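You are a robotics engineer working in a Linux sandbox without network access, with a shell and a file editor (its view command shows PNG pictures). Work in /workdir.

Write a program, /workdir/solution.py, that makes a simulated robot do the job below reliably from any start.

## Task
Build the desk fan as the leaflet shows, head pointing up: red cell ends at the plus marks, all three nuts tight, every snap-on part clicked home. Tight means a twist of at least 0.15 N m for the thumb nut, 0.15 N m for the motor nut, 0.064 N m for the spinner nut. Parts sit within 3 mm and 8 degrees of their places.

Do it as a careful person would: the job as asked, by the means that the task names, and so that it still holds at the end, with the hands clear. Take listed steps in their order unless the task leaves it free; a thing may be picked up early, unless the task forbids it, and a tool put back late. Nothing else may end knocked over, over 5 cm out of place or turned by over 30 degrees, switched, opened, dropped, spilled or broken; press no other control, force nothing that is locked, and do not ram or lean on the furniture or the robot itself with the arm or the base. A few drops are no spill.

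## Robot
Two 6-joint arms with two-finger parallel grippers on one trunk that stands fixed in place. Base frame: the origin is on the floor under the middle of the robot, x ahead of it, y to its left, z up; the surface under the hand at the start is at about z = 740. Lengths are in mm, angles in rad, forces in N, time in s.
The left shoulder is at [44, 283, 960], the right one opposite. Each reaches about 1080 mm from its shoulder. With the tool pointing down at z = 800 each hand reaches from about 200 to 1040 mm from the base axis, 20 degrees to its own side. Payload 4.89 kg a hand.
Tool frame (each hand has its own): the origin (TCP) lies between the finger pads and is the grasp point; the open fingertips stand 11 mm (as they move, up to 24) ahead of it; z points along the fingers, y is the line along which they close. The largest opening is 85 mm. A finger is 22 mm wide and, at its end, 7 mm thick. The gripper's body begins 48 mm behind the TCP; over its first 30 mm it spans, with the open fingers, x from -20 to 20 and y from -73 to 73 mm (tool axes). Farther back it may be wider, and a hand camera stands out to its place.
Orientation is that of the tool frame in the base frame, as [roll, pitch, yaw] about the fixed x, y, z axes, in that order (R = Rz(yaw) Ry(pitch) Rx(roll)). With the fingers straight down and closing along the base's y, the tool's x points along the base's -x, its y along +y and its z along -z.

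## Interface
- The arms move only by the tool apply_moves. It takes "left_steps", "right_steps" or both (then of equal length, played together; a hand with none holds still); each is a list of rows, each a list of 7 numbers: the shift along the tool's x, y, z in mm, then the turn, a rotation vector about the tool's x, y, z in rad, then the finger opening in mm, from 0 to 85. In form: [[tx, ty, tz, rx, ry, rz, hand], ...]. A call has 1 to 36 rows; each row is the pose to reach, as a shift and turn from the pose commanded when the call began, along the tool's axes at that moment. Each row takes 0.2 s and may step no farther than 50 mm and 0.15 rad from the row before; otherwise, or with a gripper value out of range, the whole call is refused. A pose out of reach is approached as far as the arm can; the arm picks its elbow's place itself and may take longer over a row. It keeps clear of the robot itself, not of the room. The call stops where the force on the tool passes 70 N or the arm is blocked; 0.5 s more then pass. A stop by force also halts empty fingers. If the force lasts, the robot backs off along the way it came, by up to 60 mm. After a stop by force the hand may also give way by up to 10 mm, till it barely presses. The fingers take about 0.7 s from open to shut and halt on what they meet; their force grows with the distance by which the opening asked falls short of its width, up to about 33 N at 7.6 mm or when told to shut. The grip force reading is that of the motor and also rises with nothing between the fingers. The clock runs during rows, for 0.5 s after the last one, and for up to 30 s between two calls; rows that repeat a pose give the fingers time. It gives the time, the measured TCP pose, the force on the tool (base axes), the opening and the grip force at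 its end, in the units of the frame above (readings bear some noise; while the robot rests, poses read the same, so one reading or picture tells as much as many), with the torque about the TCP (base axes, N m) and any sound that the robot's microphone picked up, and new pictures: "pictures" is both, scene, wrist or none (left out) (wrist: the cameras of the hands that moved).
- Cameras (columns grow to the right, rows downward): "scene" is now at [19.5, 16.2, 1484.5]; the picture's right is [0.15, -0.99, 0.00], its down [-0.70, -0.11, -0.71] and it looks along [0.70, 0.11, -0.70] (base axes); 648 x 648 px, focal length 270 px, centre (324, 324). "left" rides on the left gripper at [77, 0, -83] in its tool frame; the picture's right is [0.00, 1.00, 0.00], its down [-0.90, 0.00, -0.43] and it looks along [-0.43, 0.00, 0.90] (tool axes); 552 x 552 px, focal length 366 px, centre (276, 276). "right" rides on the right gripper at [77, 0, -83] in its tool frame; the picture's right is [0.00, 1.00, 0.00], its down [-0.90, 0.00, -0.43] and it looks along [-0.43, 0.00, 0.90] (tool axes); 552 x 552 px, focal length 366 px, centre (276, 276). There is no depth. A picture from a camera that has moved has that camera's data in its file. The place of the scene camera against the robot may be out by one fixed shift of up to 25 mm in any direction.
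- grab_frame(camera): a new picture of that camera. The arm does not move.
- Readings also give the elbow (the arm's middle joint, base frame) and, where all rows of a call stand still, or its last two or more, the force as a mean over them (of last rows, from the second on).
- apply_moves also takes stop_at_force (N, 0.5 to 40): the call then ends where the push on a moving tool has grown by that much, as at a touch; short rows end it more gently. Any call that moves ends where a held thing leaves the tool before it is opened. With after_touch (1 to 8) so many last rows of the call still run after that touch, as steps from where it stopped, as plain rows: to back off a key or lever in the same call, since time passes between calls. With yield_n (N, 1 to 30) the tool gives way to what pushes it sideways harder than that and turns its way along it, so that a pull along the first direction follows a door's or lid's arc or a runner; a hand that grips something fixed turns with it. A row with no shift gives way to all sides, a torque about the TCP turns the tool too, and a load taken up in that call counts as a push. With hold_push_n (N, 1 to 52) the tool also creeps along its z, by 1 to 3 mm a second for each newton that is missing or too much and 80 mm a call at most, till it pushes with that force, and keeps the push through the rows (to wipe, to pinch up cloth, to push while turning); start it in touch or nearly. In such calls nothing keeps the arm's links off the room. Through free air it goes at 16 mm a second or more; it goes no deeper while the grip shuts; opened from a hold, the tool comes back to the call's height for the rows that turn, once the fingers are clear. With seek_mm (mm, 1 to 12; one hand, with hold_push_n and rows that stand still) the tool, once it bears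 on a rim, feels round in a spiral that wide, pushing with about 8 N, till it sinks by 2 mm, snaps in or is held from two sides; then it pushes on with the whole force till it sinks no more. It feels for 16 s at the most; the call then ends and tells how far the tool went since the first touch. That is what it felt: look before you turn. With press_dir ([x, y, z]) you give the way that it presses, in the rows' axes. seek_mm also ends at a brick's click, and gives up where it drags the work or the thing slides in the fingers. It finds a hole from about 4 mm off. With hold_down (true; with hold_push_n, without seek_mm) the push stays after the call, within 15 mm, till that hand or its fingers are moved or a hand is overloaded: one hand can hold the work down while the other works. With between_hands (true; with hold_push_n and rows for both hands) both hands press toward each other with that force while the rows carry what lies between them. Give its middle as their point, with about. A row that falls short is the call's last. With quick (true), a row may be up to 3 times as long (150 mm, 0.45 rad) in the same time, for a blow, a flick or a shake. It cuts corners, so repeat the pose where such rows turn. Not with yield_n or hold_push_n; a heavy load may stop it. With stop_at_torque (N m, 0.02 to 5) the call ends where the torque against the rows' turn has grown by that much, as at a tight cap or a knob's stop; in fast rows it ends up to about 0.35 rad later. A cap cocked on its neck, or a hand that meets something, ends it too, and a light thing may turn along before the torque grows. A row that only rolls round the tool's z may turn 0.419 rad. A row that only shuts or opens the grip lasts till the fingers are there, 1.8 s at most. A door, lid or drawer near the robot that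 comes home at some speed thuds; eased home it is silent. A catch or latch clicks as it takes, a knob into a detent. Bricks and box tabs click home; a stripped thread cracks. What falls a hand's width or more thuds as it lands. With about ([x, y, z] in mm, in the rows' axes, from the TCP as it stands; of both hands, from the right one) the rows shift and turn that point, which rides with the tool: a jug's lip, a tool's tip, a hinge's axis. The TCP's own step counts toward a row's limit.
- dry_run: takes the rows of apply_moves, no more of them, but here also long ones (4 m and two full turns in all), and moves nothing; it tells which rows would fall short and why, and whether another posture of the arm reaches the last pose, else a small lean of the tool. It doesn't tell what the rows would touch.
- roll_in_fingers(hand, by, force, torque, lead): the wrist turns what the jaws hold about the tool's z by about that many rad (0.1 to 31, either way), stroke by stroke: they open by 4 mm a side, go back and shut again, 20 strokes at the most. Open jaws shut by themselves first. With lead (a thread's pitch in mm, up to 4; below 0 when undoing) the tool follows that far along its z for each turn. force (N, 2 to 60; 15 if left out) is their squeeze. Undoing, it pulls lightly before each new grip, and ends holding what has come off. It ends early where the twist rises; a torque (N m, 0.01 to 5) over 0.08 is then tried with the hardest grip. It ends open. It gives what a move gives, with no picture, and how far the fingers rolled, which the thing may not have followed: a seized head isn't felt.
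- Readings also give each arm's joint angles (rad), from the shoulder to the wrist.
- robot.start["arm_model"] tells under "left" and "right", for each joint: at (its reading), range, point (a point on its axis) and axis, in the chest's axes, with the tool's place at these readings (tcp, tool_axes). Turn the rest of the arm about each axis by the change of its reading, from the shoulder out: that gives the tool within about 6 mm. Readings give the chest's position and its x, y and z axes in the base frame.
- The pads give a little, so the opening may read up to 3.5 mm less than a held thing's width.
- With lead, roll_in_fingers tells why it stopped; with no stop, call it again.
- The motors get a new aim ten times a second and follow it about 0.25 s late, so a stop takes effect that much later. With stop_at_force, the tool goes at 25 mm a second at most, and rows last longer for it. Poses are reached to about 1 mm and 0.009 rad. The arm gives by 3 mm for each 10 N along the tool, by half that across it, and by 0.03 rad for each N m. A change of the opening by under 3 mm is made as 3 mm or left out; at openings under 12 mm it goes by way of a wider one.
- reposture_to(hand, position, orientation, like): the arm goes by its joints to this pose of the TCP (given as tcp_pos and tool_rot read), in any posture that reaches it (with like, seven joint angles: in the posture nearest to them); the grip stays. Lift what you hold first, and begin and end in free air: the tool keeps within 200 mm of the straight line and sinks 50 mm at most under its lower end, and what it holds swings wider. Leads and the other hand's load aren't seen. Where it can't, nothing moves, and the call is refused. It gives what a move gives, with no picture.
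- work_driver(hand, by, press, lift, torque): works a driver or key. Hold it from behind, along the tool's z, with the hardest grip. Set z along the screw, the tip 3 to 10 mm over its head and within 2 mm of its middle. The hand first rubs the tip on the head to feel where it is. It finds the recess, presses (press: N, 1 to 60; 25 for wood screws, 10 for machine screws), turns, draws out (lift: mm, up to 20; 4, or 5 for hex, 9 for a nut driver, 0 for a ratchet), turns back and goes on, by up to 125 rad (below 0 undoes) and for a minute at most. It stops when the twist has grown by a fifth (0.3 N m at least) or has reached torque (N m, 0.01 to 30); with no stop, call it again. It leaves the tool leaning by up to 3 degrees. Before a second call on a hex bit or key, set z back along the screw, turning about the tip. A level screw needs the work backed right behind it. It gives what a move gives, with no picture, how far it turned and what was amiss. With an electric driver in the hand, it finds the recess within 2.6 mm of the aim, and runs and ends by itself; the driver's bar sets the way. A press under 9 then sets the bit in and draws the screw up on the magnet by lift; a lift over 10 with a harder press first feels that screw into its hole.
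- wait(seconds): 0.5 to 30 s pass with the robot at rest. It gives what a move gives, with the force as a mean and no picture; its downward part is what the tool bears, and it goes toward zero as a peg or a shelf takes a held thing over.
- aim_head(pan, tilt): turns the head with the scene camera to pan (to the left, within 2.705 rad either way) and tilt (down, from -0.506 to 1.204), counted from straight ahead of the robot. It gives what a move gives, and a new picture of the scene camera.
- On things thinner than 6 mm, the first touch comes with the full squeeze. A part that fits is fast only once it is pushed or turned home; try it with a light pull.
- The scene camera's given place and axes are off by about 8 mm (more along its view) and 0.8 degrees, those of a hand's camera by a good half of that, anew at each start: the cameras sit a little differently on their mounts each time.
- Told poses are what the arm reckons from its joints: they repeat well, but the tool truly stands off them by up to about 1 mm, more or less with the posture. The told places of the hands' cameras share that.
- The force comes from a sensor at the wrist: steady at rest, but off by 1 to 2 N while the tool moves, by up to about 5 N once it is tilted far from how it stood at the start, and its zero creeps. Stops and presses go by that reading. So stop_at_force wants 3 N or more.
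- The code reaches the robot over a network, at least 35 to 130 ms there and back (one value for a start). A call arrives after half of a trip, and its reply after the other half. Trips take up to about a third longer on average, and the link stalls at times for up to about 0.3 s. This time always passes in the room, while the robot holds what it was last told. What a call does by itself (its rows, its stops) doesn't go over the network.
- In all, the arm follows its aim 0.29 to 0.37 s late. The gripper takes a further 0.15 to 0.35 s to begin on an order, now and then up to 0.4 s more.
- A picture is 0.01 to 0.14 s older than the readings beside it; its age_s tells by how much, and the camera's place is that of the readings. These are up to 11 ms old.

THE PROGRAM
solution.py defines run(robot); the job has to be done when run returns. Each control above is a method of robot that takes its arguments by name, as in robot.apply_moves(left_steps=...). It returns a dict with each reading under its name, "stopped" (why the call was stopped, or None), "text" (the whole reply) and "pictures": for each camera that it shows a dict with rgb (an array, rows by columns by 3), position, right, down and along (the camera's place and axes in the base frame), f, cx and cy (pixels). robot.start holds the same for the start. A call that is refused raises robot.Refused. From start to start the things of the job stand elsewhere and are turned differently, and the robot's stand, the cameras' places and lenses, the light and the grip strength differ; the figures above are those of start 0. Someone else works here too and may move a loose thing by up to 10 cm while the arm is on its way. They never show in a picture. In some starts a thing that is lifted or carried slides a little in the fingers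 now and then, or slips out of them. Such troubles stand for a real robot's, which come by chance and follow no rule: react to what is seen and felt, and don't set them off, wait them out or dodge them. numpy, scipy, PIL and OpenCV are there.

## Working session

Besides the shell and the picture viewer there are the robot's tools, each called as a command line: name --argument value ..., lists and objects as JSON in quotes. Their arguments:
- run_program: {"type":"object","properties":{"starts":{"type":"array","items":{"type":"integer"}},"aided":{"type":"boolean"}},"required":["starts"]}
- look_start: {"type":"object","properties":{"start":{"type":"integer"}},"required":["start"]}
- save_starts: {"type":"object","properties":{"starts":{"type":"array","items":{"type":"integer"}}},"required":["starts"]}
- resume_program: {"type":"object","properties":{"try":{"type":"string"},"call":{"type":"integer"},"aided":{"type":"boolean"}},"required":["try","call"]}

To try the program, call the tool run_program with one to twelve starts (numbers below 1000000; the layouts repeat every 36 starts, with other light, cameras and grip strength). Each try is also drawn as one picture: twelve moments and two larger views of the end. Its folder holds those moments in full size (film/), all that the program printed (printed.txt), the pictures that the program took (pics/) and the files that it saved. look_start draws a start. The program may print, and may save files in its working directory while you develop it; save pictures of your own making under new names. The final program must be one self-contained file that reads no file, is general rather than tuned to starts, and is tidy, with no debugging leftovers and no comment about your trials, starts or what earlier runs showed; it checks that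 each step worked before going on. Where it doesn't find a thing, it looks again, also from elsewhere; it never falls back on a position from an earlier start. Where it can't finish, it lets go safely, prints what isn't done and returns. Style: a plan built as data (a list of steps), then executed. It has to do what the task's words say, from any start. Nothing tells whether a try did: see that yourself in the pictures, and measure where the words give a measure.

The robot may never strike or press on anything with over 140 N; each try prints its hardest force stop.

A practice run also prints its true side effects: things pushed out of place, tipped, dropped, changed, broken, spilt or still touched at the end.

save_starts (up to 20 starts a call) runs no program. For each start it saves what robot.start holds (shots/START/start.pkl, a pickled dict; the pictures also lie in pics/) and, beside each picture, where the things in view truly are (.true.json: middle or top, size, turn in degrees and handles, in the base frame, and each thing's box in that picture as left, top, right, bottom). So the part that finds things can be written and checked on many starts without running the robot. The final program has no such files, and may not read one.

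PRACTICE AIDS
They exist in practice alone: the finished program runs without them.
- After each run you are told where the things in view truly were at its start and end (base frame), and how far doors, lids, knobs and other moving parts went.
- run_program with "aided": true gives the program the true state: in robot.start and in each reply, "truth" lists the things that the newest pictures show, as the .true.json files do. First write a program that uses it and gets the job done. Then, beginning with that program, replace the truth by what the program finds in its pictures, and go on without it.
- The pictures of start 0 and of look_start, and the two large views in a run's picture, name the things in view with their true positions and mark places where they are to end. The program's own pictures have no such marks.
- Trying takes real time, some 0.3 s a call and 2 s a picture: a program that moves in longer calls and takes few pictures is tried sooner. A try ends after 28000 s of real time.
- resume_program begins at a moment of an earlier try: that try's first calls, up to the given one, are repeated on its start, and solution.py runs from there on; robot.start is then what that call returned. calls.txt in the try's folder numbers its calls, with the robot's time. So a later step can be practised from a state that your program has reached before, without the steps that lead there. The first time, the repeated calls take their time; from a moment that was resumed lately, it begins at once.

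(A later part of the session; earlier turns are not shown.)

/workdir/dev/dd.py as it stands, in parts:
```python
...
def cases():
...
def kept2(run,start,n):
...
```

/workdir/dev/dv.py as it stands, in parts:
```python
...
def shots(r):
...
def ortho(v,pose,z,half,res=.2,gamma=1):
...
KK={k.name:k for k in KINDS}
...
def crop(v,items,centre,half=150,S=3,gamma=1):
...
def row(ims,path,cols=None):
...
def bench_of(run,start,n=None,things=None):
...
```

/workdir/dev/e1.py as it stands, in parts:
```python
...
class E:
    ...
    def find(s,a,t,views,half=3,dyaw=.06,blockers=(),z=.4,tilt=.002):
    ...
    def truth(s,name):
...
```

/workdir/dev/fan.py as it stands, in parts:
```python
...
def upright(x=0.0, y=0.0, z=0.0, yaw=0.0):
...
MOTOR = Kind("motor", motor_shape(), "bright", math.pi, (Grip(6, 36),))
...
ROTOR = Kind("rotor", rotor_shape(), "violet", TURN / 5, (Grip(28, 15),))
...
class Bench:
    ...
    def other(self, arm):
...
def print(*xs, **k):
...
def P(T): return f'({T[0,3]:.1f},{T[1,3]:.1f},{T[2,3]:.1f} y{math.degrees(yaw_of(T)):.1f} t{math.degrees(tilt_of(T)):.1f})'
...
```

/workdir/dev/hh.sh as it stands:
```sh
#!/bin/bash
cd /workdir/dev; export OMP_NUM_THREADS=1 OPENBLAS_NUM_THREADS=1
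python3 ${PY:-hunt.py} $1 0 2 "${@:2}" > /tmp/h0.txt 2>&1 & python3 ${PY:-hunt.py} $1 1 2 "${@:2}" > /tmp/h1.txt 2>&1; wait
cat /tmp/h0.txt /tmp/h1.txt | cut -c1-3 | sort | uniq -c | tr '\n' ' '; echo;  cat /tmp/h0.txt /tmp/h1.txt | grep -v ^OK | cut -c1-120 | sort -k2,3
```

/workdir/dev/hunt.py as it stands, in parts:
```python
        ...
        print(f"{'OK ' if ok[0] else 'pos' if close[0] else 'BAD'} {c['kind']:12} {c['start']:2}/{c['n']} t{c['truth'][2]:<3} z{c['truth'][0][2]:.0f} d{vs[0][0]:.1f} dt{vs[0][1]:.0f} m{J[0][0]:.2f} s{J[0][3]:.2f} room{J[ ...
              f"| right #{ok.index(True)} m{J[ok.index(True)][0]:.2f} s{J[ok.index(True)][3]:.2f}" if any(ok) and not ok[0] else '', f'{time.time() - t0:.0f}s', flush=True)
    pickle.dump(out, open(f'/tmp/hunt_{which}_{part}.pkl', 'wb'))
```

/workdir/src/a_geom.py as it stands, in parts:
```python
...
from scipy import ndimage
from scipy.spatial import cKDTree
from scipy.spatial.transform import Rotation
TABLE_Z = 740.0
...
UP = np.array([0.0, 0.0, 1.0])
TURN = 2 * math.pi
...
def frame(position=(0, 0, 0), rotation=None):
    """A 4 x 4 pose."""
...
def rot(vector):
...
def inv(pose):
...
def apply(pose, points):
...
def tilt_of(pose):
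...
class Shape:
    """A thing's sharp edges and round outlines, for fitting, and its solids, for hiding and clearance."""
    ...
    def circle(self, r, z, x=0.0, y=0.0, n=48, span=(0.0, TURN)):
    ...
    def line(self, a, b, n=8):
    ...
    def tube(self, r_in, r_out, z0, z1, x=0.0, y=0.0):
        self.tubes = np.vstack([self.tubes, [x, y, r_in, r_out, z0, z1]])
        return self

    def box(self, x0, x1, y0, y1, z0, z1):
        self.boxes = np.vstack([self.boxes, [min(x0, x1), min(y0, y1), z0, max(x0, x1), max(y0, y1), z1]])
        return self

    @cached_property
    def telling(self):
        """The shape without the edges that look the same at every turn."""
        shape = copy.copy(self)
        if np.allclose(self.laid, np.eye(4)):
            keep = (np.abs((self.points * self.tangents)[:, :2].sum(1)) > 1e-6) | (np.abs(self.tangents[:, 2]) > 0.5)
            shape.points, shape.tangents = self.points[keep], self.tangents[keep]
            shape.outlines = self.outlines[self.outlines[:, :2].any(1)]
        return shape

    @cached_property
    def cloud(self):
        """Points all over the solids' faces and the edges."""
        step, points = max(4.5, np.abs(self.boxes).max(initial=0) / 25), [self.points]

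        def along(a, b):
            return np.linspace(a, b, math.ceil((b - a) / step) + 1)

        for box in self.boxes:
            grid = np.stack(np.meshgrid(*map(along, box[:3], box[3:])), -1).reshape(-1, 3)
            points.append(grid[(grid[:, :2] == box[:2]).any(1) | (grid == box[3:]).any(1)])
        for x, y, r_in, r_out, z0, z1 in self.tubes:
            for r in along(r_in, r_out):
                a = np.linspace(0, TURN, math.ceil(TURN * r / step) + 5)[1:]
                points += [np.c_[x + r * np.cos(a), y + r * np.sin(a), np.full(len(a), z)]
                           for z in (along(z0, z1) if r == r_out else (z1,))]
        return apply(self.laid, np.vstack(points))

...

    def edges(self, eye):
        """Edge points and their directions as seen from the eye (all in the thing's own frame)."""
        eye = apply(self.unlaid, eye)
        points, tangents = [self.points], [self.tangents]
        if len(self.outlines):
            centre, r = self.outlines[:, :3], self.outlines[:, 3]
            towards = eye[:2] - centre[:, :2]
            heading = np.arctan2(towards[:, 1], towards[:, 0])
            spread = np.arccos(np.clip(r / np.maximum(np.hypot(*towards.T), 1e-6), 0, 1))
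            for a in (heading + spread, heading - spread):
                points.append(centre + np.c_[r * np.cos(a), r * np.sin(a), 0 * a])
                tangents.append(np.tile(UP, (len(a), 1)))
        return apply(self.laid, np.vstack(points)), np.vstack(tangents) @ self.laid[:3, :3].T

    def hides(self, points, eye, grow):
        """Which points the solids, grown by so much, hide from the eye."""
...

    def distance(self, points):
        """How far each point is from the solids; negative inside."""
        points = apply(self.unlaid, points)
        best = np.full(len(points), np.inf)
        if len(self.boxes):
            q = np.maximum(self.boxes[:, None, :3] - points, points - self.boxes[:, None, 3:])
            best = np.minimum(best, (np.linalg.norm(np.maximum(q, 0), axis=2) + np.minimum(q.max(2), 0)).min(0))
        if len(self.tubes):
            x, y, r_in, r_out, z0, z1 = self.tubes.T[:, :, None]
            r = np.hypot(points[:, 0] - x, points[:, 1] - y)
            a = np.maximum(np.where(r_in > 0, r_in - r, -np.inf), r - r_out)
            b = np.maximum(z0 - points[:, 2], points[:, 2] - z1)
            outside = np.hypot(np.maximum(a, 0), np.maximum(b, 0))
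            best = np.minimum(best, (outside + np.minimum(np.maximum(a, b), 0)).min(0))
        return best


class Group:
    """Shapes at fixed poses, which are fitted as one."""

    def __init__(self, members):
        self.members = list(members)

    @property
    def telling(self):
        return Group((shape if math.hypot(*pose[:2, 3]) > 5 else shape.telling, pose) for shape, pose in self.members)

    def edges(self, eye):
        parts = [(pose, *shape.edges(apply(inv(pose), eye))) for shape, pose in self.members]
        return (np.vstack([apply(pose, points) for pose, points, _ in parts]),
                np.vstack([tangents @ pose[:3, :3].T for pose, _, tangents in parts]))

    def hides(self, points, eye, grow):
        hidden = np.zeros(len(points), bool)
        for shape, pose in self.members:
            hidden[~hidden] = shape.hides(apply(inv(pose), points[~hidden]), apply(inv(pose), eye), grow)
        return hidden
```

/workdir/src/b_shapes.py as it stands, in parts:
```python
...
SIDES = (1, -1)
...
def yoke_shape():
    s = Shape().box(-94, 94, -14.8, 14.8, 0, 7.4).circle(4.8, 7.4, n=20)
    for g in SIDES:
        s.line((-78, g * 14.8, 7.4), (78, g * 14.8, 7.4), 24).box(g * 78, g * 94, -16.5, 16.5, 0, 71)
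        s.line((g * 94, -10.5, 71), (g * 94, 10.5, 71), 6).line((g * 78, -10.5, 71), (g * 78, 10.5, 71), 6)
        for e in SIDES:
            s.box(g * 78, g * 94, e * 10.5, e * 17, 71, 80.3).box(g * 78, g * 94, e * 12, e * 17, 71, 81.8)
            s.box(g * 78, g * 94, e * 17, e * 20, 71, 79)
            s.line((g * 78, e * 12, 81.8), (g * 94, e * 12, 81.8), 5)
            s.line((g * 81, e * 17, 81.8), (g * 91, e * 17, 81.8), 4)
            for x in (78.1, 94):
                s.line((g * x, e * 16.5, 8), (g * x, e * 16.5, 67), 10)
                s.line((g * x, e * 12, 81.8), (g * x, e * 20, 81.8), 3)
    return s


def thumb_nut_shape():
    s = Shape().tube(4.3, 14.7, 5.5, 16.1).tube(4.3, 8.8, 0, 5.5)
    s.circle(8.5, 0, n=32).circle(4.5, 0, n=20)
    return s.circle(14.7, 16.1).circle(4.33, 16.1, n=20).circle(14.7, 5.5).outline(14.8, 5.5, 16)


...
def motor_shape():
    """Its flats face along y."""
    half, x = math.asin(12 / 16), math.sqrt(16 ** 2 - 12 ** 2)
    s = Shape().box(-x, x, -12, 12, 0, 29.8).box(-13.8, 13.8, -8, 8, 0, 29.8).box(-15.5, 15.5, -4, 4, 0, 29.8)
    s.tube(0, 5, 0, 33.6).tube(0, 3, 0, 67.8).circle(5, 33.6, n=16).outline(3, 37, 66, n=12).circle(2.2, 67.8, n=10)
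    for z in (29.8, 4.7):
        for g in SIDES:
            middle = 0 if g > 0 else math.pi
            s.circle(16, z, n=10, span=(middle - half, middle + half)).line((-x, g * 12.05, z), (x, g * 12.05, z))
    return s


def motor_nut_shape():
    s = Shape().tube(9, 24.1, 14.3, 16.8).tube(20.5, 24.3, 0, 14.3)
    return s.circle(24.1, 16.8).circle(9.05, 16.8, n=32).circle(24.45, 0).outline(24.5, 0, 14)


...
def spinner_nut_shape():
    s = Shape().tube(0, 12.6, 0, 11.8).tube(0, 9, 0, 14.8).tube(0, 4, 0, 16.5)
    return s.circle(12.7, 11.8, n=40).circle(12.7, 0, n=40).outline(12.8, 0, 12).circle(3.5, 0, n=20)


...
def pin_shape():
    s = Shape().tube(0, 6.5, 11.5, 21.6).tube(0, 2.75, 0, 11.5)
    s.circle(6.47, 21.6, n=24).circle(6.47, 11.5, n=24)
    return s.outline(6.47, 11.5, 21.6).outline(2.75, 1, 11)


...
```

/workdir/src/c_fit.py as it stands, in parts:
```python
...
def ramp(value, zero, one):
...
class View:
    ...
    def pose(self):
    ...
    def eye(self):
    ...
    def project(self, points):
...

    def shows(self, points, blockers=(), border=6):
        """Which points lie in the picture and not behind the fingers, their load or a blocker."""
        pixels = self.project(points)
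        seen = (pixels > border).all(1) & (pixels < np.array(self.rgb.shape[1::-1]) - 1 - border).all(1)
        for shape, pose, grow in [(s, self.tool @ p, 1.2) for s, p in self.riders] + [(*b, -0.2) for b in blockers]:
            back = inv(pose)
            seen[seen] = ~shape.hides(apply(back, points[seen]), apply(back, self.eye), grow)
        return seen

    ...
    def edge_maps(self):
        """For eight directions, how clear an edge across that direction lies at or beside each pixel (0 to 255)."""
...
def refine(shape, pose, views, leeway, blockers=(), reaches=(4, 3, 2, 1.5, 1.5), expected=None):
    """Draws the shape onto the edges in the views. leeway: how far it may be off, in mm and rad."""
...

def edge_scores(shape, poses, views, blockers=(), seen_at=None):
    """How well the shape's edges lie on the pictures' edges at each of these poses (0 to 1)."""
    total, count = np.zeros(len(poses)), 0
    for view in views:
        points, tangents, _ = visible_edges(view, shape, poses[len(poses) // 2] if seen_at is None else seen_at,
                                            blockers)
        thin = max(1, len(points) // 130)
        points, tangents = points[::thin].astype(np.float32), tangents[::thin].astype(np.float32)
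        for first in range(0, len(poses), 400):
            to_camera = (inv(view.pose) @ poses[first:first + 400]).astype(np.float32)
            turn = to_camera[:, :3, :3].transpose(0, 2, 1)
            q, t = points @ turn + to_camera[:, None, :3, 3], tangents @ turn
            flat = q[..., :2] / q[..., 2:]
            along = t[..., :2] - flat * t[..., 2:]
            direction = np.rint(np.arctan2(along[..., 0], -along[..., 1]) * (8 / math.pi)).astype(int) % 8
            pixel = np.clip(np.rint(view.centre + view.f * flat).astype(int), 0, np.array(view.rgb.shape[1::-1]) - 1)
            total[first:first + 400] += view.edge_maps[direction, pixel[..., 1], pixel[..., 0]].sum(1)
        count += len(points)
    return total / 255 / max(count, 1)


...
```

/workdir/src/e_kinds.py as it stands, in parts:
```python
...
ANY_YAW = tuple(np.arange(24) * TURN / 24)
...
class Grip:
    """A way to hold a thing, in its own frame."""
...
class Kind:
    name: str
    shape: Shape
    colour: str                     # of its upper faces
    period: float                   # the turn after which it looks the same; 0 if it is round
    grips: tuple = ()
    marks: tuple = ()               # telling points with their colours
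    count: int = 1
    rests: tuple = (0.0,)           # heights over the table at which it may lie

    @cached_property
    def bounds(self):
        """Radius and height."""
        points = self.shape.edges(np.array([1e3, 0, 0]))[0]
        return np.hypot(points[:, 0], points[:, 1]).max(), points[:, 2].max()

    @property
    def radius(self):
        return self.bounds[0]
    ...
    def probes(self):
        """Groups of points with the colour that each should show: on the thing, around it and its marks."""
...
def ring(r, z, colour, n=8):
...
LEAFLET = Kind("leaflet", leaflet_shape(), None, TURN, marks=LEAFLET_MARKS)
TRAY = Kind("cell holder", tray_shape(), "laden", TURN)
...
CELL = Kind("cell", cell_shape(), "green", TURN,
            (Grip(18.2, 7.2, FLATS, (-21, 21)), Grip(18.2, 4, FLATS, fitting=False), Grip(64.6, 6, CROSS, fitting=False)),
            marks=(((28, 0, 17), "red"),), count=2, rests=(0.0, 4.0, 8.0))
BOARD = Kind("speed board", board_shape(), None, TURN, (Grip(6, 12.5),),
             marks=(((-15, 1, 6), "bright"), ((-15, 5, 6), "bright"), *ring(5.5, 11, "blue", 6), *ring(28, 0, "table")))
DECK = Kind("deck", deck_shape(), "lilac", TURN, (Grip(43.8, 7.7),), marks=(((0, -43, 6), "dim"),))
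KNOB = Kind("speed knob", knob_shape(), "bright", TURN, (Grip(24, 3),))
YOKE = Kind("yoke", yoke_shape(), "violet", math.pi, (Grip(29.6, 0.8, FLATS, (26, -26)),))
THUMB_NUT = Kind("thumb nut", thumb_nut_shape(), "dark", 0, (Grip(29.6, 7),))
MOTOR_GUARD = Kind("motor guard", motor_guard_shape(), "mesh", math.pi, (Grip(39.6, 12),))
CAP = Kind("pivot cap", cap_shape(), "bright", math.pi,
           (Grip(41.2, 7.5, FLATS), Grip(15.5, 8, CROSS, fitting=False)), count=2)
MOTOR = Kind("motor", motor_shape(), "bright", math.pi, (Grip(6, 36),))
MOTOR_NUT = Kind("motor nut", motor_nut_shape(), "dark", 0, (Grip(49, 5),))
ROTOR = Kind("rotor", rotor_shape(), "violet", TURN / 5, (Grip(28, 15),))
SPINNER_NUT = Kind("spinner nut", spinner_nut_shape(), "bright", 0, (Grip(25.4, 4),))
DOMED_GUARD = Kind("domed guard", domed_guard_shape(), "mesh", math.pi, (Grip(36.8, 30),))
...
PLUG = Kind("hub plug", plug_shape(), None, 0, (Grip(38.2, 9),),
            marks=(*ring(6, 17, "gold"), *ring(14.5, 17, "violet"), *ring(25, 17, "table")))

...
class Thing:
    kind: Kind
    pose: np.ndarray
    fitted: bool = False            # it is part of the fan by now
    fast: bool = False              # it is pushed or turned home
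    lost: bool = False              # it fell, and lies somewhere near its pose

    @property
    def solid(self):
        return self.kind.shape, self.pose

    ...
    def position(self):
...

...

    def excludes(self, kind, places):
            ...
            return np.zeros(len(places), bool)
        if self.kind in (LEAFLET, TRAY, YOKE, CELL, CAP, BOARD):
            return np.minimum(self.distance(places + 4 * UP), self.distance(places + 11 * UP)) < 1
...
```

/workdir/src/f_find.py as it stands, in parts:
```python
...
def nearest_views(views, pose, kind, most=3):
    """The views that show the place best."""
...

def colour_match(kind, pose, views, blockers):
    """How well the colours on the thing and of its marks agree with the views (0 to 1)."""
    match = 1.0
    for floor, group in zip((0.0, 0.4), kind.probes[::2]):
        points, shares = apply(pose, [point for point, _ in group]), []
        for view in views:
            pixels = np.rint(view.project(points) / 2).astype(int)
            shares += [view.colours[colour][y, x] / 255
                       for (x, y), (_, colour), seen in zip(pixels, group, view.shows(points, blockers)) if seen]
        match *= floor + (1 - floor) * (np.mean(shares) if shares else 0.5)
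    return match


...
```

View /workdir/view/a.png

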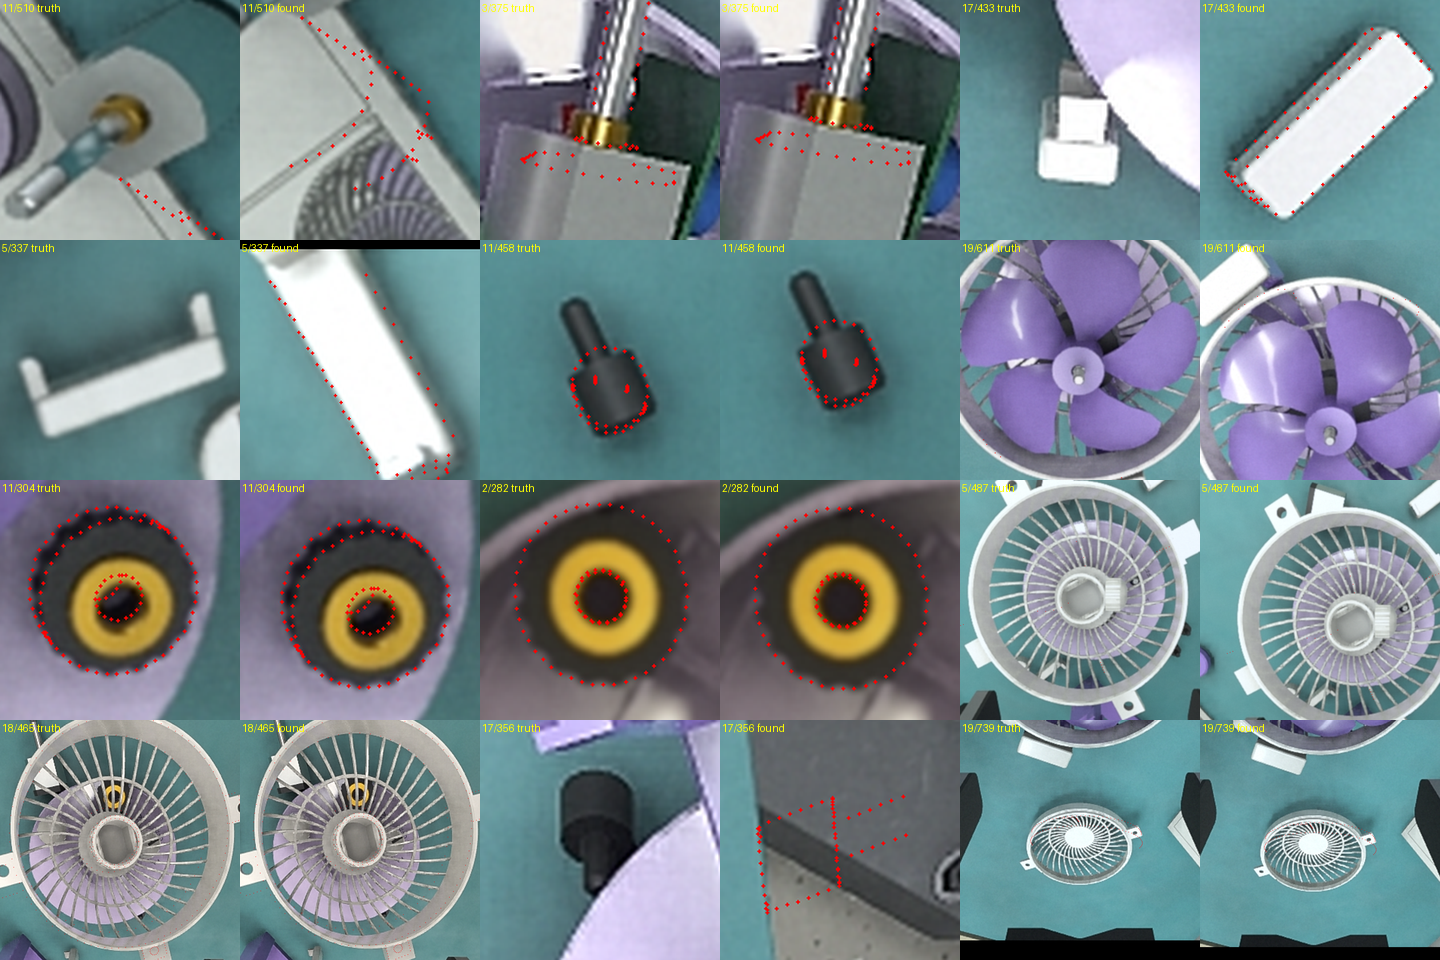

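```bash
cd /workdir/dev && cat > d4.py <<'EOF'
from dd import *
S=shots('004'); print([(i,n) for i,(n,v) in enumerate(S) if 'knob' in n])
ims=[Image.fromarray(v.rgb).crop((126,126,426,426)) for n,v in S if 'knob' in n][:4]
C={(c['start'],c['n']):c for c in cases()}
for key in ((11,304),(0,101),(18,314),(5,311),(6,552),(2,384),(0,252),(0,327)):
    c=C[key]; K=KK[c['kind']]; V,T,_=kept2('015',c['start'],c['near']); v=V[1]
    ims.append(ortho(v,upright(*c['truth'][0]),{'thumb nut':8,'spinner nut':8.3,'motor nut':8.4,'motor':12}.get(c['kind'],7),45 if K is MOTOR else 30,.3 if K is MOTOR else .2,0.6))
row(ims,'a.png',4)
EOF
python3 d4.py
```

```text
[(17, 'knob_pre'), (18, 'knob_own'), (19, 'knob'), (20, 'knob'), (21, 'knob')]
```

View /workdir/view/a.png

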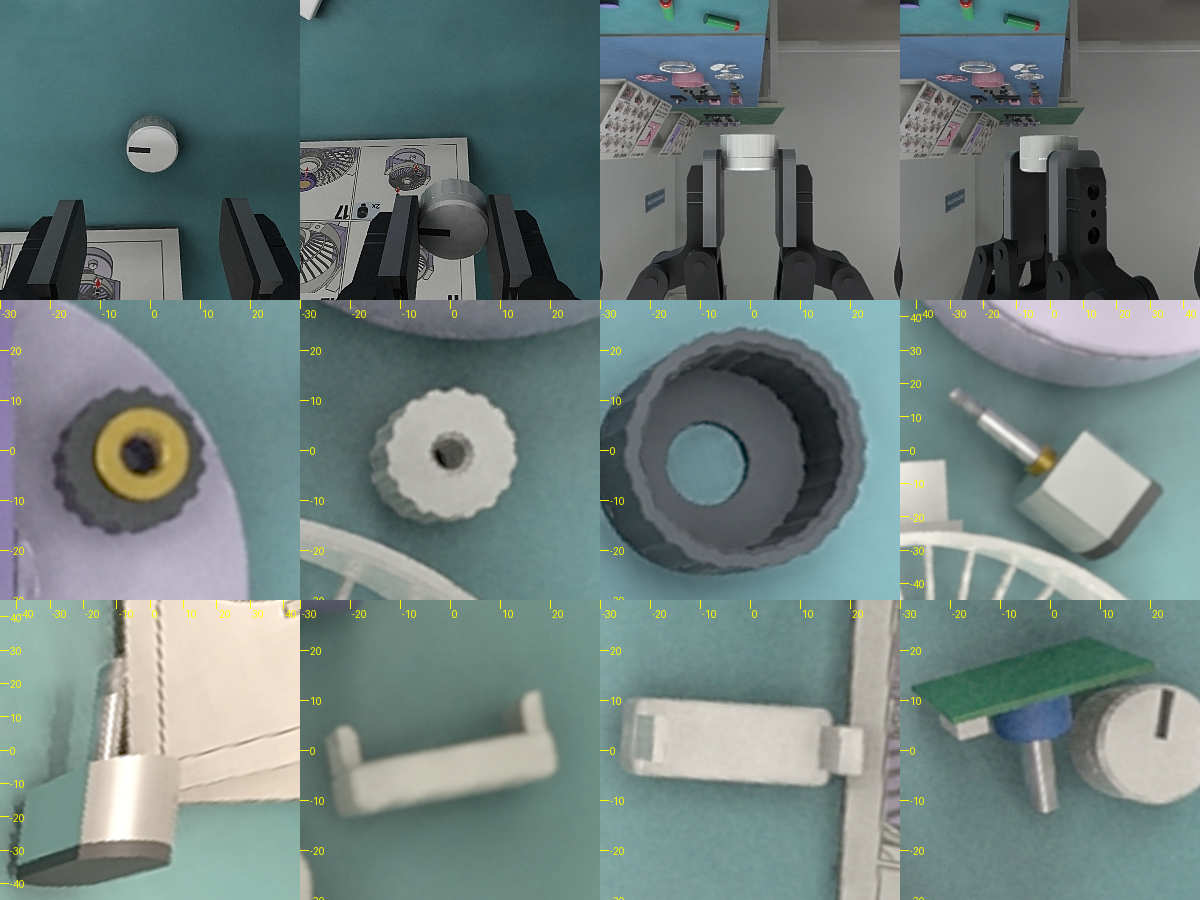

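```bash
cd /workdir && cp -r src /tmp/src_015 && python3 - <<'EOF'
def sub(p, *pairs):
    s=open(p).read()
    for a,b in zip(pairs[::2],pairs[1::2]):
        assert s.count(a)==1,(p,a,s.count(a)); s=s.replace(a,b)
    open(p,'w').write(s)
sub('src/b_shapes.py',
 "Shape().tube(4.3, 14.7, 5.5, 16.1).tube(4.3, 8.8, 0, 5.5)\n    s.circle(8.5, 0, n=32).circle(4.5, 0, n=20)",
 "Shape().tube(4.3, 14.7, 5.5, 16.1).tube(4.3, 9.2, 0, 5.5).circle(9.35, 0).circle(3.9, 0, n=20)",
 ".circle(3.5, 0, n=20)", ".circle(3.3, 0, n=20)",
 '''    s.circle(6.47, 21.6, n=24).circle(6.47, 11.5, n=24)
    return s.outline(6.47, 11.5, 21.6).outline(2.75, 1, 11)
''','''    return s.circle(6.47, 21.6, n=24).circle(6.47, 11.5, n=24).outline(6.47, 11.5, 21.6).outline(2.75, 1, 11)
''',
 "Shape().tube(9, 24.1, 14.3, 16.8).tube(20.5, 24.3, 0, 14.3)\n","Shape().tube(9, 24.1, 14.3, 16.8).tube(21.4, 24.3, 0, 14.3).circle(21.4, 0, n=24)\n",
 '''        for e in SIDES:
            s.line((e * 4.6, g * 20.6, 0), (e * 4.6, g * 20.6, 8), 3)
''','''        for e, y in product(SIDES, (17.3, 20.6)):
            s.line((e * 4.6, g * y, 0), (e * 4.6, g * y, 8), 3)
''',
 '''    for z in (29.8, 4.7):
        for g in SIDES:
            middle = 0 if g > 0 else math.pi
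            s.circle(16, z, n=10, span=(middle - half, middle + half)).line((-x, g * 12.05, z), (x, g * 12.05, z))
''','''    for g, middle in zip(SIDES, (0, math.pi)):
        for z, n in ((29.8, 10), (4.7, 8), (0, 4)):
            s.circle(16, z, n=n, span=(middle - half, middle + half)).line((-x, g * 12.05, z), (x, g * 12.05, z), n)
        for e in SIDES:
            s.line((e * x, g * 12.05, 4.7), (e * x, g * 12.05, 29.8), 6)
''')
sub('src/a_geom.py',
 '''    def edges(self, eye):
        """Edge points and their directions as seen from the eye (all in the thing's own frame)."""
''','''    @cached_property
    def middle(self):
        return sum(self.extent) / 2

    @cached_property
    def looks(self):
        """Edge points about the middle and their directions, as seen from every tenth degree all round."""
        table = np.zeros((2, 19, 36, 56, 3), np.float32)
        for i, j in np.ndindex(19, 36):
            outward = rot((0, 0, j * TURN / 36)) @ rot((0, i * TURN / 36, 0)) @ UP
            points, tangents = self.edges(self.middle + 280 * outward)
            poor = self.hides(points, self.middle + 280 * outward, -0.25) | (np.abs(tangents @ outward) > 0.93)
            good = np.flatnonzero(poor == poor.min())
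            picks = good[np.linspace(0, len(good) - 1, 56).astype(int)]
            table[:, i, j] = points[picks] - self.middle, tangents[picks]
        return table

    def edges(self, eye):
        """Edge points and their directions as seen from the eye (all in the thing's own frame)."""
''')
sub('src/c_fit.py',
 '''def edge_scores(shape''','''def edge_clarity(view, maps, to_camera, points, tangents):
    """For each pose in the camera's frame, how clear the maps' edges are along these points (0 to 1)."""
    turn = to_camera[:, :3, :3].transpose(0, 2, 1)
    q, t = points @ turn + to_camera[:, None, :3, 3], tangents @ turn
    along = t[..., :2] - q[..., :2] / q[..., 2:] * t[..., 2:]
    direction = np.rint(np.arctan2(along[..., 0], -along[..., 1]) * (8 / math.pi)).astype(int) % 8
    return maps[(direction, *view.cells(q))].mean(1) / 255


def edge_scores(shape''',
 '''        for first in range(0, len(poses), 400):
            to_camera = (inv(view.pose) @ poses[first:first + 400]).astype(np.float32)
            turn = to_camera[:, :3, :3].transpose(0, 2, 1)
            q, t = points @ turn + to_camera[:, None, :3, 3], tangents @ turn
            flat = q[..., :2] / q[..., 2:]
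            along = t[..., :2] - flat * t[..., 2:]
            direction = np.rint(np.arctan2(along[..., 0], -along[..., 1]) * (8 / math.pi)).astype(int) % 8
            pixel = np.clip(np.rint(view.centre + view.f * flat).astype(int), 0, np.array(view.rgb.shape[1::-1]) - 1)
            total[first:first + 400] += view.edge_maps[direction, pixel[..., 1], pixel[..., 0]].sum(1)
        count += len(points)
    return total / 255 / max(count, 1)
''','''        for first in range(0, len(poses) if len(points) else 0, 400):
            to_camera = (inv(view.pose) @ poses[first:first + 400]).astype(np.float32)
            total[first:first + 400] += len(points) * edge_clarity(view, view.edge_maps, to_camera, points, tangents)
        count += len(points)
    return total / max(count, 1)
''',
 '''    def shows(self, points''','''    def cells(self, q, step=1):
        """The rows and columns of points in the camera's frame, in a map of every so many pixels."""
        pixels = np.rint(self.centre + self.f * q[..., :2] / q[..., 2:]).astype(int)
        pixels = np.clip(pixels, 0, np.array(self.rgb.shape[1::-1]) - 1) // step
        return pixels[..., 1], pixels[..., 0]

    def shows(self, points''')
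sub('src/e_kinds.py',
 '''    rests: tuple = (0.0,)           # heights over the table at which it may lie
''','''    rests: tuple = (0.0,)           # heights over the table at which it may lie
    tells: tuple = ()               # coloured points that tell which way up it lies
''',
 '''marks=(((28, 0, 17), "red"),), count=2, rests=(0.0, 4.0, 8.0))''',
 '''marks=(((28, 0, 17), "red"),), count=2, rests=(0.0, 4.0, 8.0),
            tells=tuple(((x, y, z), "red" if x > 0 else "green") for x in (-28, 28) for (y, z, _), _ in ring(9, 0, "")))''',
 '''*ring(28, 0, "table")))''','''*ring(28, 0, "table")),
             tells=(*ring(7.5, 9, "blue"), *ring(10, 0, "green"), *ring(11, 1.4, "green")))''',
 '''(Grip(24, 3),))''','''(Grip(24, 3),),
            tells=(((0, -6, 13.7), "dim"), ((0, 1.5, 13.7), "bright"), *ring(1, 0, "dim", 2)))''',
 '''(Grip(29.6, 7),))''','''(Grip(29.6, 7),),
                 tells=ring(7, 16.1, "dark") + ring(7, 0, "gold"))''',
 '''(Grip(6, 36),))''','''(Grip(6, 36),), tells=ring(5, 32, "gold"))''',
 '''(Grip(25.4, 4),))''','''(Grip(25.4, 4),),
                   tells=ring(1, 16.5, "bright") + ring(1, 0, "dim"))''',
 '''*ring(25, 17, "table")))''','''*ring(25, 17, "table")),
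            tells=ring(6, 17, "gold") + ring(6, 0, "violet"))''',
 '''    lost: bool = False              # it fell, and lies somewhere near its pose
''','''    lost: bool = False              # it fell, and lies somewhere near its pose
    askew: bool = False             # it came to rest other than upright on the table
''',
 '''    def distance(self, points):
''','''    @property
    def centre(self):
        return apply(self.pose, self.kind.shape.middle)

    @property
    def cloud(self):
        return apply(self.pose, self.kind.shape.cloud)

    @property
    def top(self):
        return self.cloud[:, 2].max() if self.askew else self.pose[2, 3] + self.kind.height

    def distance(self, points):
''',
 "if self.kind in (LEAFLET, TRAY, YOKE, CELL, CAP, BOARD):","if self.askew or self.kind in (LEAFLET, TRAY, YOKE, CELL, CAP, BOARD):")
s=open('src/e_kinds.py').read()
s=s.replace('''tells=tuple(((x, y, z), "red" if x > 0 else "green") for x in (-28, 28) for (y, z, _), _ in ring(9, 0, "")))''',
 '''tells=tuple(((28, 9 * math.sin(a), 9 + 9 * math.cos(a)), "red") for a in ANY_YAW[::2]))''')
open('src/e_kinds.py','w').write(s)
sub('src/f_find.py',
 '''    match = 1.0
    for floor, group in zip((0.0, 0.4), kind.probes[::2]):
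        points, shares = apply(pose, [point for point, _ in group]), []
        for view in views:
            pixels = np.rint(view.project(points) / 2).astype(int)
            shares += [view.colours[colour][y, x] / 255
                       for (x, y), (_, colour), seen in zip(pixels, group, view.shows(points, blockers)) if seen]
        match *= floor + (1 - floor) * (np.mean(shares) if shares else 0.5)
    return match
''','''    return math.prod(floor + (1 - floor) * mark_match(group, pose, views, blockers)
                     for floor, group in zip((0.0, 0.4), kind.probes[::2]))
''',
 '''def colour_match(''','''def mark_match(marks, pose, views, blockers):
    """How well these coloured points agree with the views (0 to 1)."""
    points, shares = apply(pose, [point for point, _ in marks]), []
    for view in views:
        pixels = np.rint(view.project(points) / 2).astype(int)
        shares += [view.colours[colour][y, x] / 255
                   for (x, y), (_, colour), seen in zip(pixels, marks, view.shows(points, blockers)) if seen]
    return np.mean(shares) if shares else 0.5


def colour_match(''')
EOF
cat > src/f_hunt.py <<'EOF'


# --------------------------------------------------------------------------- finding a thing that fell

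DICE = np.random.default_rng(0)
SQUARE = Rotation.from_rotvec(math.pi / 2 * np.array([(0, 0, 0), (0, 0, 0), (2, 0, 0), (1, 0, 0), (-1, 0, 0),
                                                      (0, 1, 0), (0, -1, 0)])).as_matrix()


def random_turns(spreads):
    return Rotation.from_rotvec(DICE.normal(size=(len(spreads), 3)) * spreads).as_matrix()


def tolerant(maps, slack):
    """Edge maps that forgive a miss of so many pixels and count for less in clutter."""
    if slack:
        disc = cv2.getStructuringElement(cv2.MORPH_ELLIPSE, (2 * slack + 1,) * 2)
        maps = [cv2.GaussianBlur(cv2.dilate(m, disc), (0, 0), 0.6 * slack) for m in maps]
    return np.array([cv2.addWeighted(m, 1, cv2.blur(m, (41, 41)), -0.6, 0) for m in maps])


class Hunt:
    """Looks for a thing that may lie any way up, on the table or on other things, by breeding guesses.

    A guess is the pose of the thing's middle."""

    def __init__(self, kind, views, things, places):
        self.kind, self.views, self.things = kind, views, things
        cloud = DICE.permutation(kind.shape.cloud - kind.shape.middle).astype(np.float32)
        self.size = np.linalg.norm(cloud, axis=1).max()
        self.hull, self.flesh = cloud[ConvexHull(cloud).vertices[:120]], 0.85 * cloud[:24]
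        self.tree = cKDTree(np.vstack([thing.cloud for thing in things]))
        self.supports = np.vstack([np.c_[places, np.full(len(places), TABLE_Z)]]
                                  + [thing.cloud[::4] for thing in things if thing.kind is not LEAFLET])
        self.colours = [self.novelty(view) for view in views]

    def novelty(self, view):
        """Where the view shows the kind's colours, less so on known things of those colours."""
        hues = {self.kind.colour, *(colour for _, colour in self.kind.tells)} - {None, "dim"}
        share = np.minimum(sum(view.colours[hue] / np.float32(255) for hue in hues), 1)
        novel = share.copy()
        for thing in sorted(self.things, key=lambda thing: thing.top):
            outline = cv2.convexHull(np.rint(view.project(thing.cloud) / 2).astype(np.int32))
            mask = cv2.fillConvexPoly(np.zeros(share.shape, np.uint8), outline, 1) > 0
            if mask.any():
                novel[mask] = share[mask] * (1 - 0.85 * share[mask].mean())
        return novel

    def in_pixels(self, view, length):
        return length * view.f / (view.eye[2] - TABLE_Z - 15)

    def scores(self, guesses, slack):
        """How well each guess agrees with the views' edges, within the slack, and with their colours."""
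        edges, colours, count = np.zeros((3, len(guesses)))
        for view, colour in zip(self.views, self.colours):
            maps, seen = tolerant(view.edge_maps, round(self.in_pixels(view, slack))), view.shows(guesses[:, :3, 3])
            for some in np.array_split(np.flatnonzero(seen), seen.sum() // 3000 + 1):
                poses = (inv(view.pose) @ guesses[some]).astype(np.float32)
                x, y, z = -(poses[:, None, :3, 3] @ poses[:, :3, :3])[:, 0].T
                i, j = np.rint(np.arctan2([np.hypot(x, y), y], [z, x]) * 36 / TURN).astype(int)
                edges[some] += edge_clarity(view, maps, poses, *self.kind.shape.looks[:, i, j])
                flesh = self.flesh @ poses[:, :3, :3].transpose(0, 2, 1) + poses[:, None, :3, 3]
                colours[some] += colour[view.cells(flesh, 2)].mean(1)
            count += seen
        return edges / np.maximum(count, 1.5) * (0.25 + colours / np.maximum(count, 1))

    def rested(self, centres, turns):
        """Guesses that lie on the table, or above it where another thing may bear them."""
        guesses = np.tile(np.eye(4), (len(turns), 1, 1))
        guesses[:, :3, :3], guesses[:, :3, 3] = turns, centres
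        lying = TABLE_Z - (turns[:, 2].astype(np.float32) @ self.hull.T).min(1)
        borne = self.tree.query(centres, distance_upper_bound=self.size + 2)[0] < math.inf
        guesses[:, 2, 3] = np.maximum(lying, borne * centres[:, 2])
        return guesses

    def first_guesses(self, pose, span, count=60000):
        """Guesses where the colour shows: some square to the table, some as the thing fell, some any way up."""
        away = np.linalg.norm((self.supports - apply(pose, self.kind.shape.middle))[:, :2], axis=1)
        odds = (away <= max(span, away.min())) * (1 + 8 * np.exp(-(away / 25) ** 2))
        spots = DICE.choice(self.supports, 4 * count, p=odds / odds.sum())
        spots += DICE.normal(0, [5 + 0.2 * self.size] * 2 + [0.2 * self.size], spots.shape) + 0.45 * self.size * UP
        total, views = np.full((2, len(spots)), 1e-3)
        for view, colour in zip(self.views, self.colours):
            seen, blurred = view.shows(spots), cv2.GaussianBlur(colour, (0, 0), self.in_pixels(view, 0.15 * self.size))
            total += seen * blurred[view.cells(apply(inv(view.pose), spots), 2)]
            views += seen
        odds = (total / np.maximum(views, 1.5)) ** 4
        turns = Rotation.from_rotvec(DICE.uniform(0, TURN, (count, 1)) * UP).as_matrix() @ DICE.choice(SQUARE, count)
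        turns[::6] = pose[:3, :3]
        return self.rested(DICE.choice(spots, count, p=odds / odds.sum()),
                           random_turns(DICE.choice([0.03, 0.2, 0.8], (count, 1))) @ turns)

    def best_of(self, guesses, scores, most):
        """The best guesses that differ from each other."""
        guesses = guesses[np.argsort(-scores)[:5000]]
        traits = np.c_[guesses[:, :3, 3] / self.size, 0.7 * guesses[:, :3, :3] @ self.kind.shape.laid[:3, 2]]
        if self.kind.period and self.kind is not CELL:
            traits = np.c_[traits, 0.4 * (guesses[:, :3, None, 0] * guesses[:, None, :3, 0]).reshape(-1, 9)]
        alive, kept = np.ones(len(guesses), bool), []
        while alive.any() and len(kept) < most:
            kept.append(alive.argmax())
            alive[alive] = np.linalg.norm(traits[alive] - traits[kept[-1]], axis=1) > 0.3
        return guesses[kept]

    def judged(self, guess):
        """The merit of the guess and the thing's pose, once it is drawn onto the edges."""
        kind, shape = self.kind, self.kind.shape
        near = [t for t in self.things if math.dist(t.position[:2], guess[:2, 3]) < t.kind.radius + self.size + 70]
        views, blockers = nearest_views(self.views, guess, kind), [thing.solid for thing in near]
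        if not views:
            return 0.0, guess
        fit = refine(shape, guess @ frame(-shape.middle), views, [3, 3, 3, 0.15, 0.15, 0.15], blockers, (3, 2, 1.5, 1.5))
        guess = fit.pose @ frame(shape.middle)
        points = np.vstack([apply(fit.pose, shape.cloud), apply(guess, self.flesh)])
        room = min([thing.distance(points).min() for thing in near] + [points[:, 2].min() - TABLE_Z])
        merit = math.sqrt(fit.share * self.scores(guess[None], 0.5)[0]) * (fit.count / 300) ** 0.2
        if kind.tells:
            merit *= 0.6 + 0.4 * mark_match(kind.tells, fit.pose, views, blockers + [(shape, fit.pose)])
        return merit * (0.3 + 0.7 * ramp(abs(room), 9, 1.5)), fit.pose

    def finds(self, pose, span):
        """Likely poses of the thing within the span of where it fell, with their merits, the best first."""
        guesses, slack = self.first_guesses(pose, span), min(0.1 * self.size, 4)
        scores = self.scores(guesses, slack)
        for lines in (800, 400, 200, 100, 60, 60, 60, 60, 40, 40):
            parents = np.repeat(self.best_of(guesses, scores, lines), 40, axis=0)
            steps = DICE.uniform(0.5, 3, (len(parents), 1)) * max(slack, 0.4)
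            steps[::40] = 0
            guesses = self.rested(parents[:, :3, 3] + DICE.normal(0, steps * [0.6, 0.6, 1]),
                                  random_turns(steps / self.size) @ parents[:, :3, :3])
            scores = self.scores(guesses, slack).reshape(-1, 40)
            guesses, scores, slack = guesses[scores.argmax(1) + 40 * np.arange(len(scores))], scores.max(1), 0.77 * slack
        return sorted(map(self.judged, self.best_of(guesses, scores, 12)), key=lambda find: -find[0])
EOF
sed -i 's/from scipy.spatial import cKDTree/from scipy.spatial import ConvexHull, cKDTree/' src/a_geom.py
dev/build.sh
cat > dev/hunt2.py <<'EOF'
from dd import *
import time
def verdict(K, pose, truth):
    c = apply(pose, (0, 0, K.height / 2)); d = np.linalg.norm(c - truth[0]); dt = abs(math.degrees(tilt_of(pose)) - truth[2]) if K is not CELL else 0
    return d, dt
which, part, parts = sys.argv[1], int(sys.argv[2]), int(sys.argv[3]); kinds = sys.argv[4].split(',') if len(sys.argv) > 4 else None; out = {}
SKIP={(1,442),(5,437),(6,426),(5,337),(17,433)}
for c in [c for c in sorted(cases(), key=lambda c: c['kind']) if c['near'] and (not kinds or c['kind'] in kinds) and (which!='far' or (c['start'],c['n']) not in SKIP)][part::parts]:
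    t0 = time.time(); V, T, _ = kept2('015', c['start'], c['n'] if which == 'far' else c['near']); K = KK[c['kind']]
    B = bench_of('015', c['start'], things=T); lost = next(t.pose for t in T if t.lost)
    H = Hunt(K, V, [t for t in T if not t.lost], B.places)
    J = H.finds(*((lost, 200) if which == 'far' else (frame(np.array(c['truth'][0]) + [5, -4, 0], lost[:3, :3]) @ frame(-K.shape.middle), 12 + .3 * K.radius)))
    vs = [verdict(K, j[1], c['truth']) for j in J]
    ok = [d < 5 and dt < 20 for d, dt in vs]; close = [d < 8 + .3 * K.radius for d, dt in vs]
    out[c['start'], c['n']] = J; wrong = max([j[0] for j, cl in zip(J, close) if not cl], default=0)
    print(f"{'OK ' if ok[0] else 'pos' if close[0] else 'BAD'} {c['kind']:12} {c['start']:2}/{c['n']} t{c['truth'][2]:<3} z{c['truth'][0][2]:.0f} d{vs[0][0]:.1f} dt{vs[0][1]:.0f} m{J[0][0]:.2f} w{wrong:.2f}", 
          f"| right #{ok.index(True)} m{J[ok.index(True)][0]:.2f}" if any(ok) and not ok[0] else '', f'{time.time() - t0:.0f}s', flush=True)
pickle.dump(out, open(f'/tmp/hunt_{which}_{part}.pkl', 'wb'))
EOF
sed -i 's/PY:-hunt.py/PY:-hunt2.py/' dev/hh.sh; dev/hh.sh far
```

```text
      9 BAD     131 OK        6 pos 
BAD domed guard  19/739 t180 z759 d63.7 dt48 m0.43 w0.43  5s
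BAD motor         6/552 t90  z756 d304.9 dt36 m0.18 w0.18  4s
BAD motor        11/510 t0   z774 d39.5 dt128 m0.26 s0.30 room3.3  3s
pos motor        18/364 t90  z752 d8.5 dt6 m0.42 s0.50 room-1.1  3s
pos motor guard   3/477 t18  z776 d22.2 dt147 m0.40 s0.51 room-0.7  2s
pos motor guard   5/487 t16  z831 d1.2 dt134 m0.31 s0.34 room-1.5  3s
pos motor guard  18/465 t24  z824 d12.6 dt11 m0.20 s0.27 room-6.4  3s
BAD pivot cap     1/442 t0   z866 d16.4 dt2 m0.52 s0.40 room0.2  2s
BAD pivot cap     6/578 t35  z840 d25.4 dt121 m0.38 w0.38 | right #1 m0.35 5s
BAD push pin      5/437 t180 z751 d28.2 dt2 m0.72 s0.74 room-0.6 | right #1 m0.42 s0.55 2s
BAD push pin      6/426 t156 z833 d30.8 dt55 m0.51 s0.52 room-2.3 | right #7 m0.37 s0.45 2s
pos push pin      4/400 t90  z746 d7.9 dt81 m0.51 w0.37 | right #1 m0.49 4s
BAD spinner nut   5/387 t77  z761 d76.7 dt35 m0.45 w0.45  3s
BAD spinner nut   5/387 t77  z761 d79.1 dt57 m0.46 s0.60 room0.3  2s
pos thumb nut    18/288 t180 z781 d5.2 dt177 m0.56 s0.46 room-1.0  2s
```

```bash
cd /workdir && sed -i 's/PY:-hunt.py/PY:-hunt2.py/g' dev/hh.sh; dev/hh.sh far; cat /tmp/h0.txt /tmp/h1.txt | grep ^OK | sed 's/.* m\([0-9.]*\) w.*/\1/' | sort -n | awk '{a[NR]=$1} END{print a[1],a[3],a[7],a[13],a[int(NR/2)]}'
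```

```text
      8 BAD     135 OK        1 pos 
BAD domed guard  19/739 t180 z759 d63.7 dt48 m0.43 w0.43  5s
BAD motor         6/552 t90  z756 d304.9 dt36 m0.18 w0.18  4s
BAD motor        11/510 t0   z774 d193.8 dt10 m0.23 w0.23  4s
BAD pivot cap     6/578 t35  z840 d25.4 dt121 m0.38 w0.38 | right #1 m0.35 5s
BAD push pin      4/206 t90  z752 d50.9 dt73 m0.41 w0.41  4s
pos push pin      4/400 t90  z746 d7.9 dt81 m0.51 w0.37 | right #1 m0.49 4s
BAD rotor        19/611 t1   z864 d46.7 dt132 m0.23 w0.23  5s
BAD spinner nut   4/232 t30  z757 d181.0 dt6 m0.15 w0.15  4s
BAD spinner nut   5/387 t77  z761 d76.7 dt35 m0.45 w0.45  4s
0.25 0.35 0.42 0.45 0.66
```

```bash
cd /workdir && cp /tmp/h0.txt /tmp/hf0.txt; cp /tmp/h1.txt /tmp/hf1.txt; dev/hh.sh near; cat /tmp/h0.txt /tmp/h1.txt | grep ^OK | sort -t'm' -k2 | awk '{for(i=1;i<=NF;i++) if($i~/^m0/ && substr($i,2)+0<0.42) print}'
```

```text
      5 BAD     143 OK        1 pos 
BAD pivot cap     1/442 t0   z866 d16.7 dt5 m0.47 w0.47  6s
BAD pivot cap     6/578 t35  z840 d25.3 dt121 m0.40 w0.40 | right #1 m0.33 5s
pos pivot cap     5/337 t90  z748 d4.1 dt21 m0.49 w0.00 | right #3 m0.42 5s
BAD push pin      5/437 t180 z751 d28.4 dt1 m0.69 w0.69 | right #1 m0.40 4s
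BAD push pin      6/426 t156 z833 d30.9 dt52 m0.52 w0.52 | right #5 m0.35 5s
BAD rotor        19/611 t1   z864 d46.8 dt134 m0.22 w0.22  6s
OK  speed board   4/154 t0   z767 d0.9 dt1 m0.28 w0.19  5s
OK  push pin     19/713 t180 z751 d1.3 dt4 m0.34 w0.00  4s
OK  pivot cap     6/501 t75  z838 d1.4 dt1 m0.34 w0.32  6s
OK  spinner nut   3/126 t90  z759 d3.3 dt1 m0.35 w0.26  5s
OK  hub plug     11/382 t82  z758 d1.0 dt1 m0.41 w0.00  4s
OK  speed board   2/205 t0   z755 d0.7 dt1 m0.41 w0.00  4s
OK  motor         4/258 t91  z773 d0.6 dt0 m0.41 w0.17  5s
OK  motor         6/552 t90  z756 d1.1 dt1 m0.35 w0.17  3s
```

```bash
cd /workdir/dev && cat > d5.py <<'EOF'
from dd import *
C={(c['start'],c['n']):c for c in cases()}
c=C[19,611]; V,T,_=kept2('015',19,c['near']); K=ROTOR; B=bench_of('015',19,things=T); H=Hunt(K,V,[t for t in T if not t.lost],B.places)
print(c, H.size, K.shape.middle)
G=np.array([upright(*c['truth'][0],y) for y in np.arange(0,1.26,.03)])
for sl in (4,2,.5):
    s=H.scores(G,sl); print(sl,s.round(2))
m,p=H.judged(G[s.argmax()]); print(m,P(p))
lost=next(t.pose for t in T if t.lost); print(P(lost))
g=H.first_guesses(lost,30); s=H.scores(g,4); print(np.sort(s)[-5:], [P(x) for x in g[np.argsort(-s)[:5]]])
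print(np.histogram(g[:,2,3],bins=np.arange(740,960,20)))
EOF
python3 d5.py
```

```text
{'start': 19, 'n': 611, 'kind': 'rotor', 'release': array([823.7, -12.4, 905.1]), 'truth': ([824.0, -9.0, 864.0], -13.0, 1), 'near': 617} 67.25377 [ 0.02  0.38 10.8 ]
4 [0.2  0.19 0.18 0.17 0.17 0.17 0.17 0.16 0.15 0.15 0.15 0.15 0.15 0.15 0.14 0.14 0.14 0.14 0.14 0.14 0.14 0.15 0.15 0.16 0.17 0.17 0.18 0.19 0.2  0.21 0.22 0.24 0.25
 0.27 0.27 0.28 0.27 0.25 0.24 0.23 0.21 0.2 ]
2 [0.17 0.17 0.15 0.15 0.15 0.16 0.15 0.13 0.13 0.12 0.12 0.13 0.13 0.13 0.12 0.12 0.12 0.12 0.12 0.11 0.12 0.13 0.13 0.13 0.14 0.14 0.14 0.15 0.17 0.18 0.19 0.21 0.23
 0.24 0.25 0.25 0.24 0.22 0.21 0.19 0.18 0.16]
0.5 [0.14 0.13 0.13 0.12 0.14 0.13 0.12 0.11 0.1  0.1  0.1  0.11 0.11 0.1  0.1  0.1  0.1  0.09 0.09 0.09 0.09 0.1  0.1  0.11 0.12 0.12 0.12 0.12 0.14 0.15 0.16 0.17 0.2
 0.22 0.2  0.21 0.21 0.19 0.18 0.17 0.15 0.13]
0.28078113713448993 (823.9,-10.1,853.4) yaw 57.1 tilt 2.4
(823.7,-12.4,905.1) yaw 57.9 tilt 0.0
[0.29 0.29 0.29 0.29 0.31] ['(796.9,-24.4,828.4) yaw -44.2 tilt 134.4', '(819.9,-6.5,809.9) yaw 88.7 tilt 177.7', '(805.6,-13.0,842.2) yaw 40.4 tilt 142.0', '(809.5,6.3,835.8) yaw 81.5 tilt 139.0', '(808.2,16.9,822.0) yaw 18.2 tilt 129.9']
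(array([  266,  1951,  4436, 15461,  9726, 10641, 11221,  5135,  1011,   148]), array([740, 760, 780, 800, 820, 840, 860, 880, 900, 920, 940]))
```

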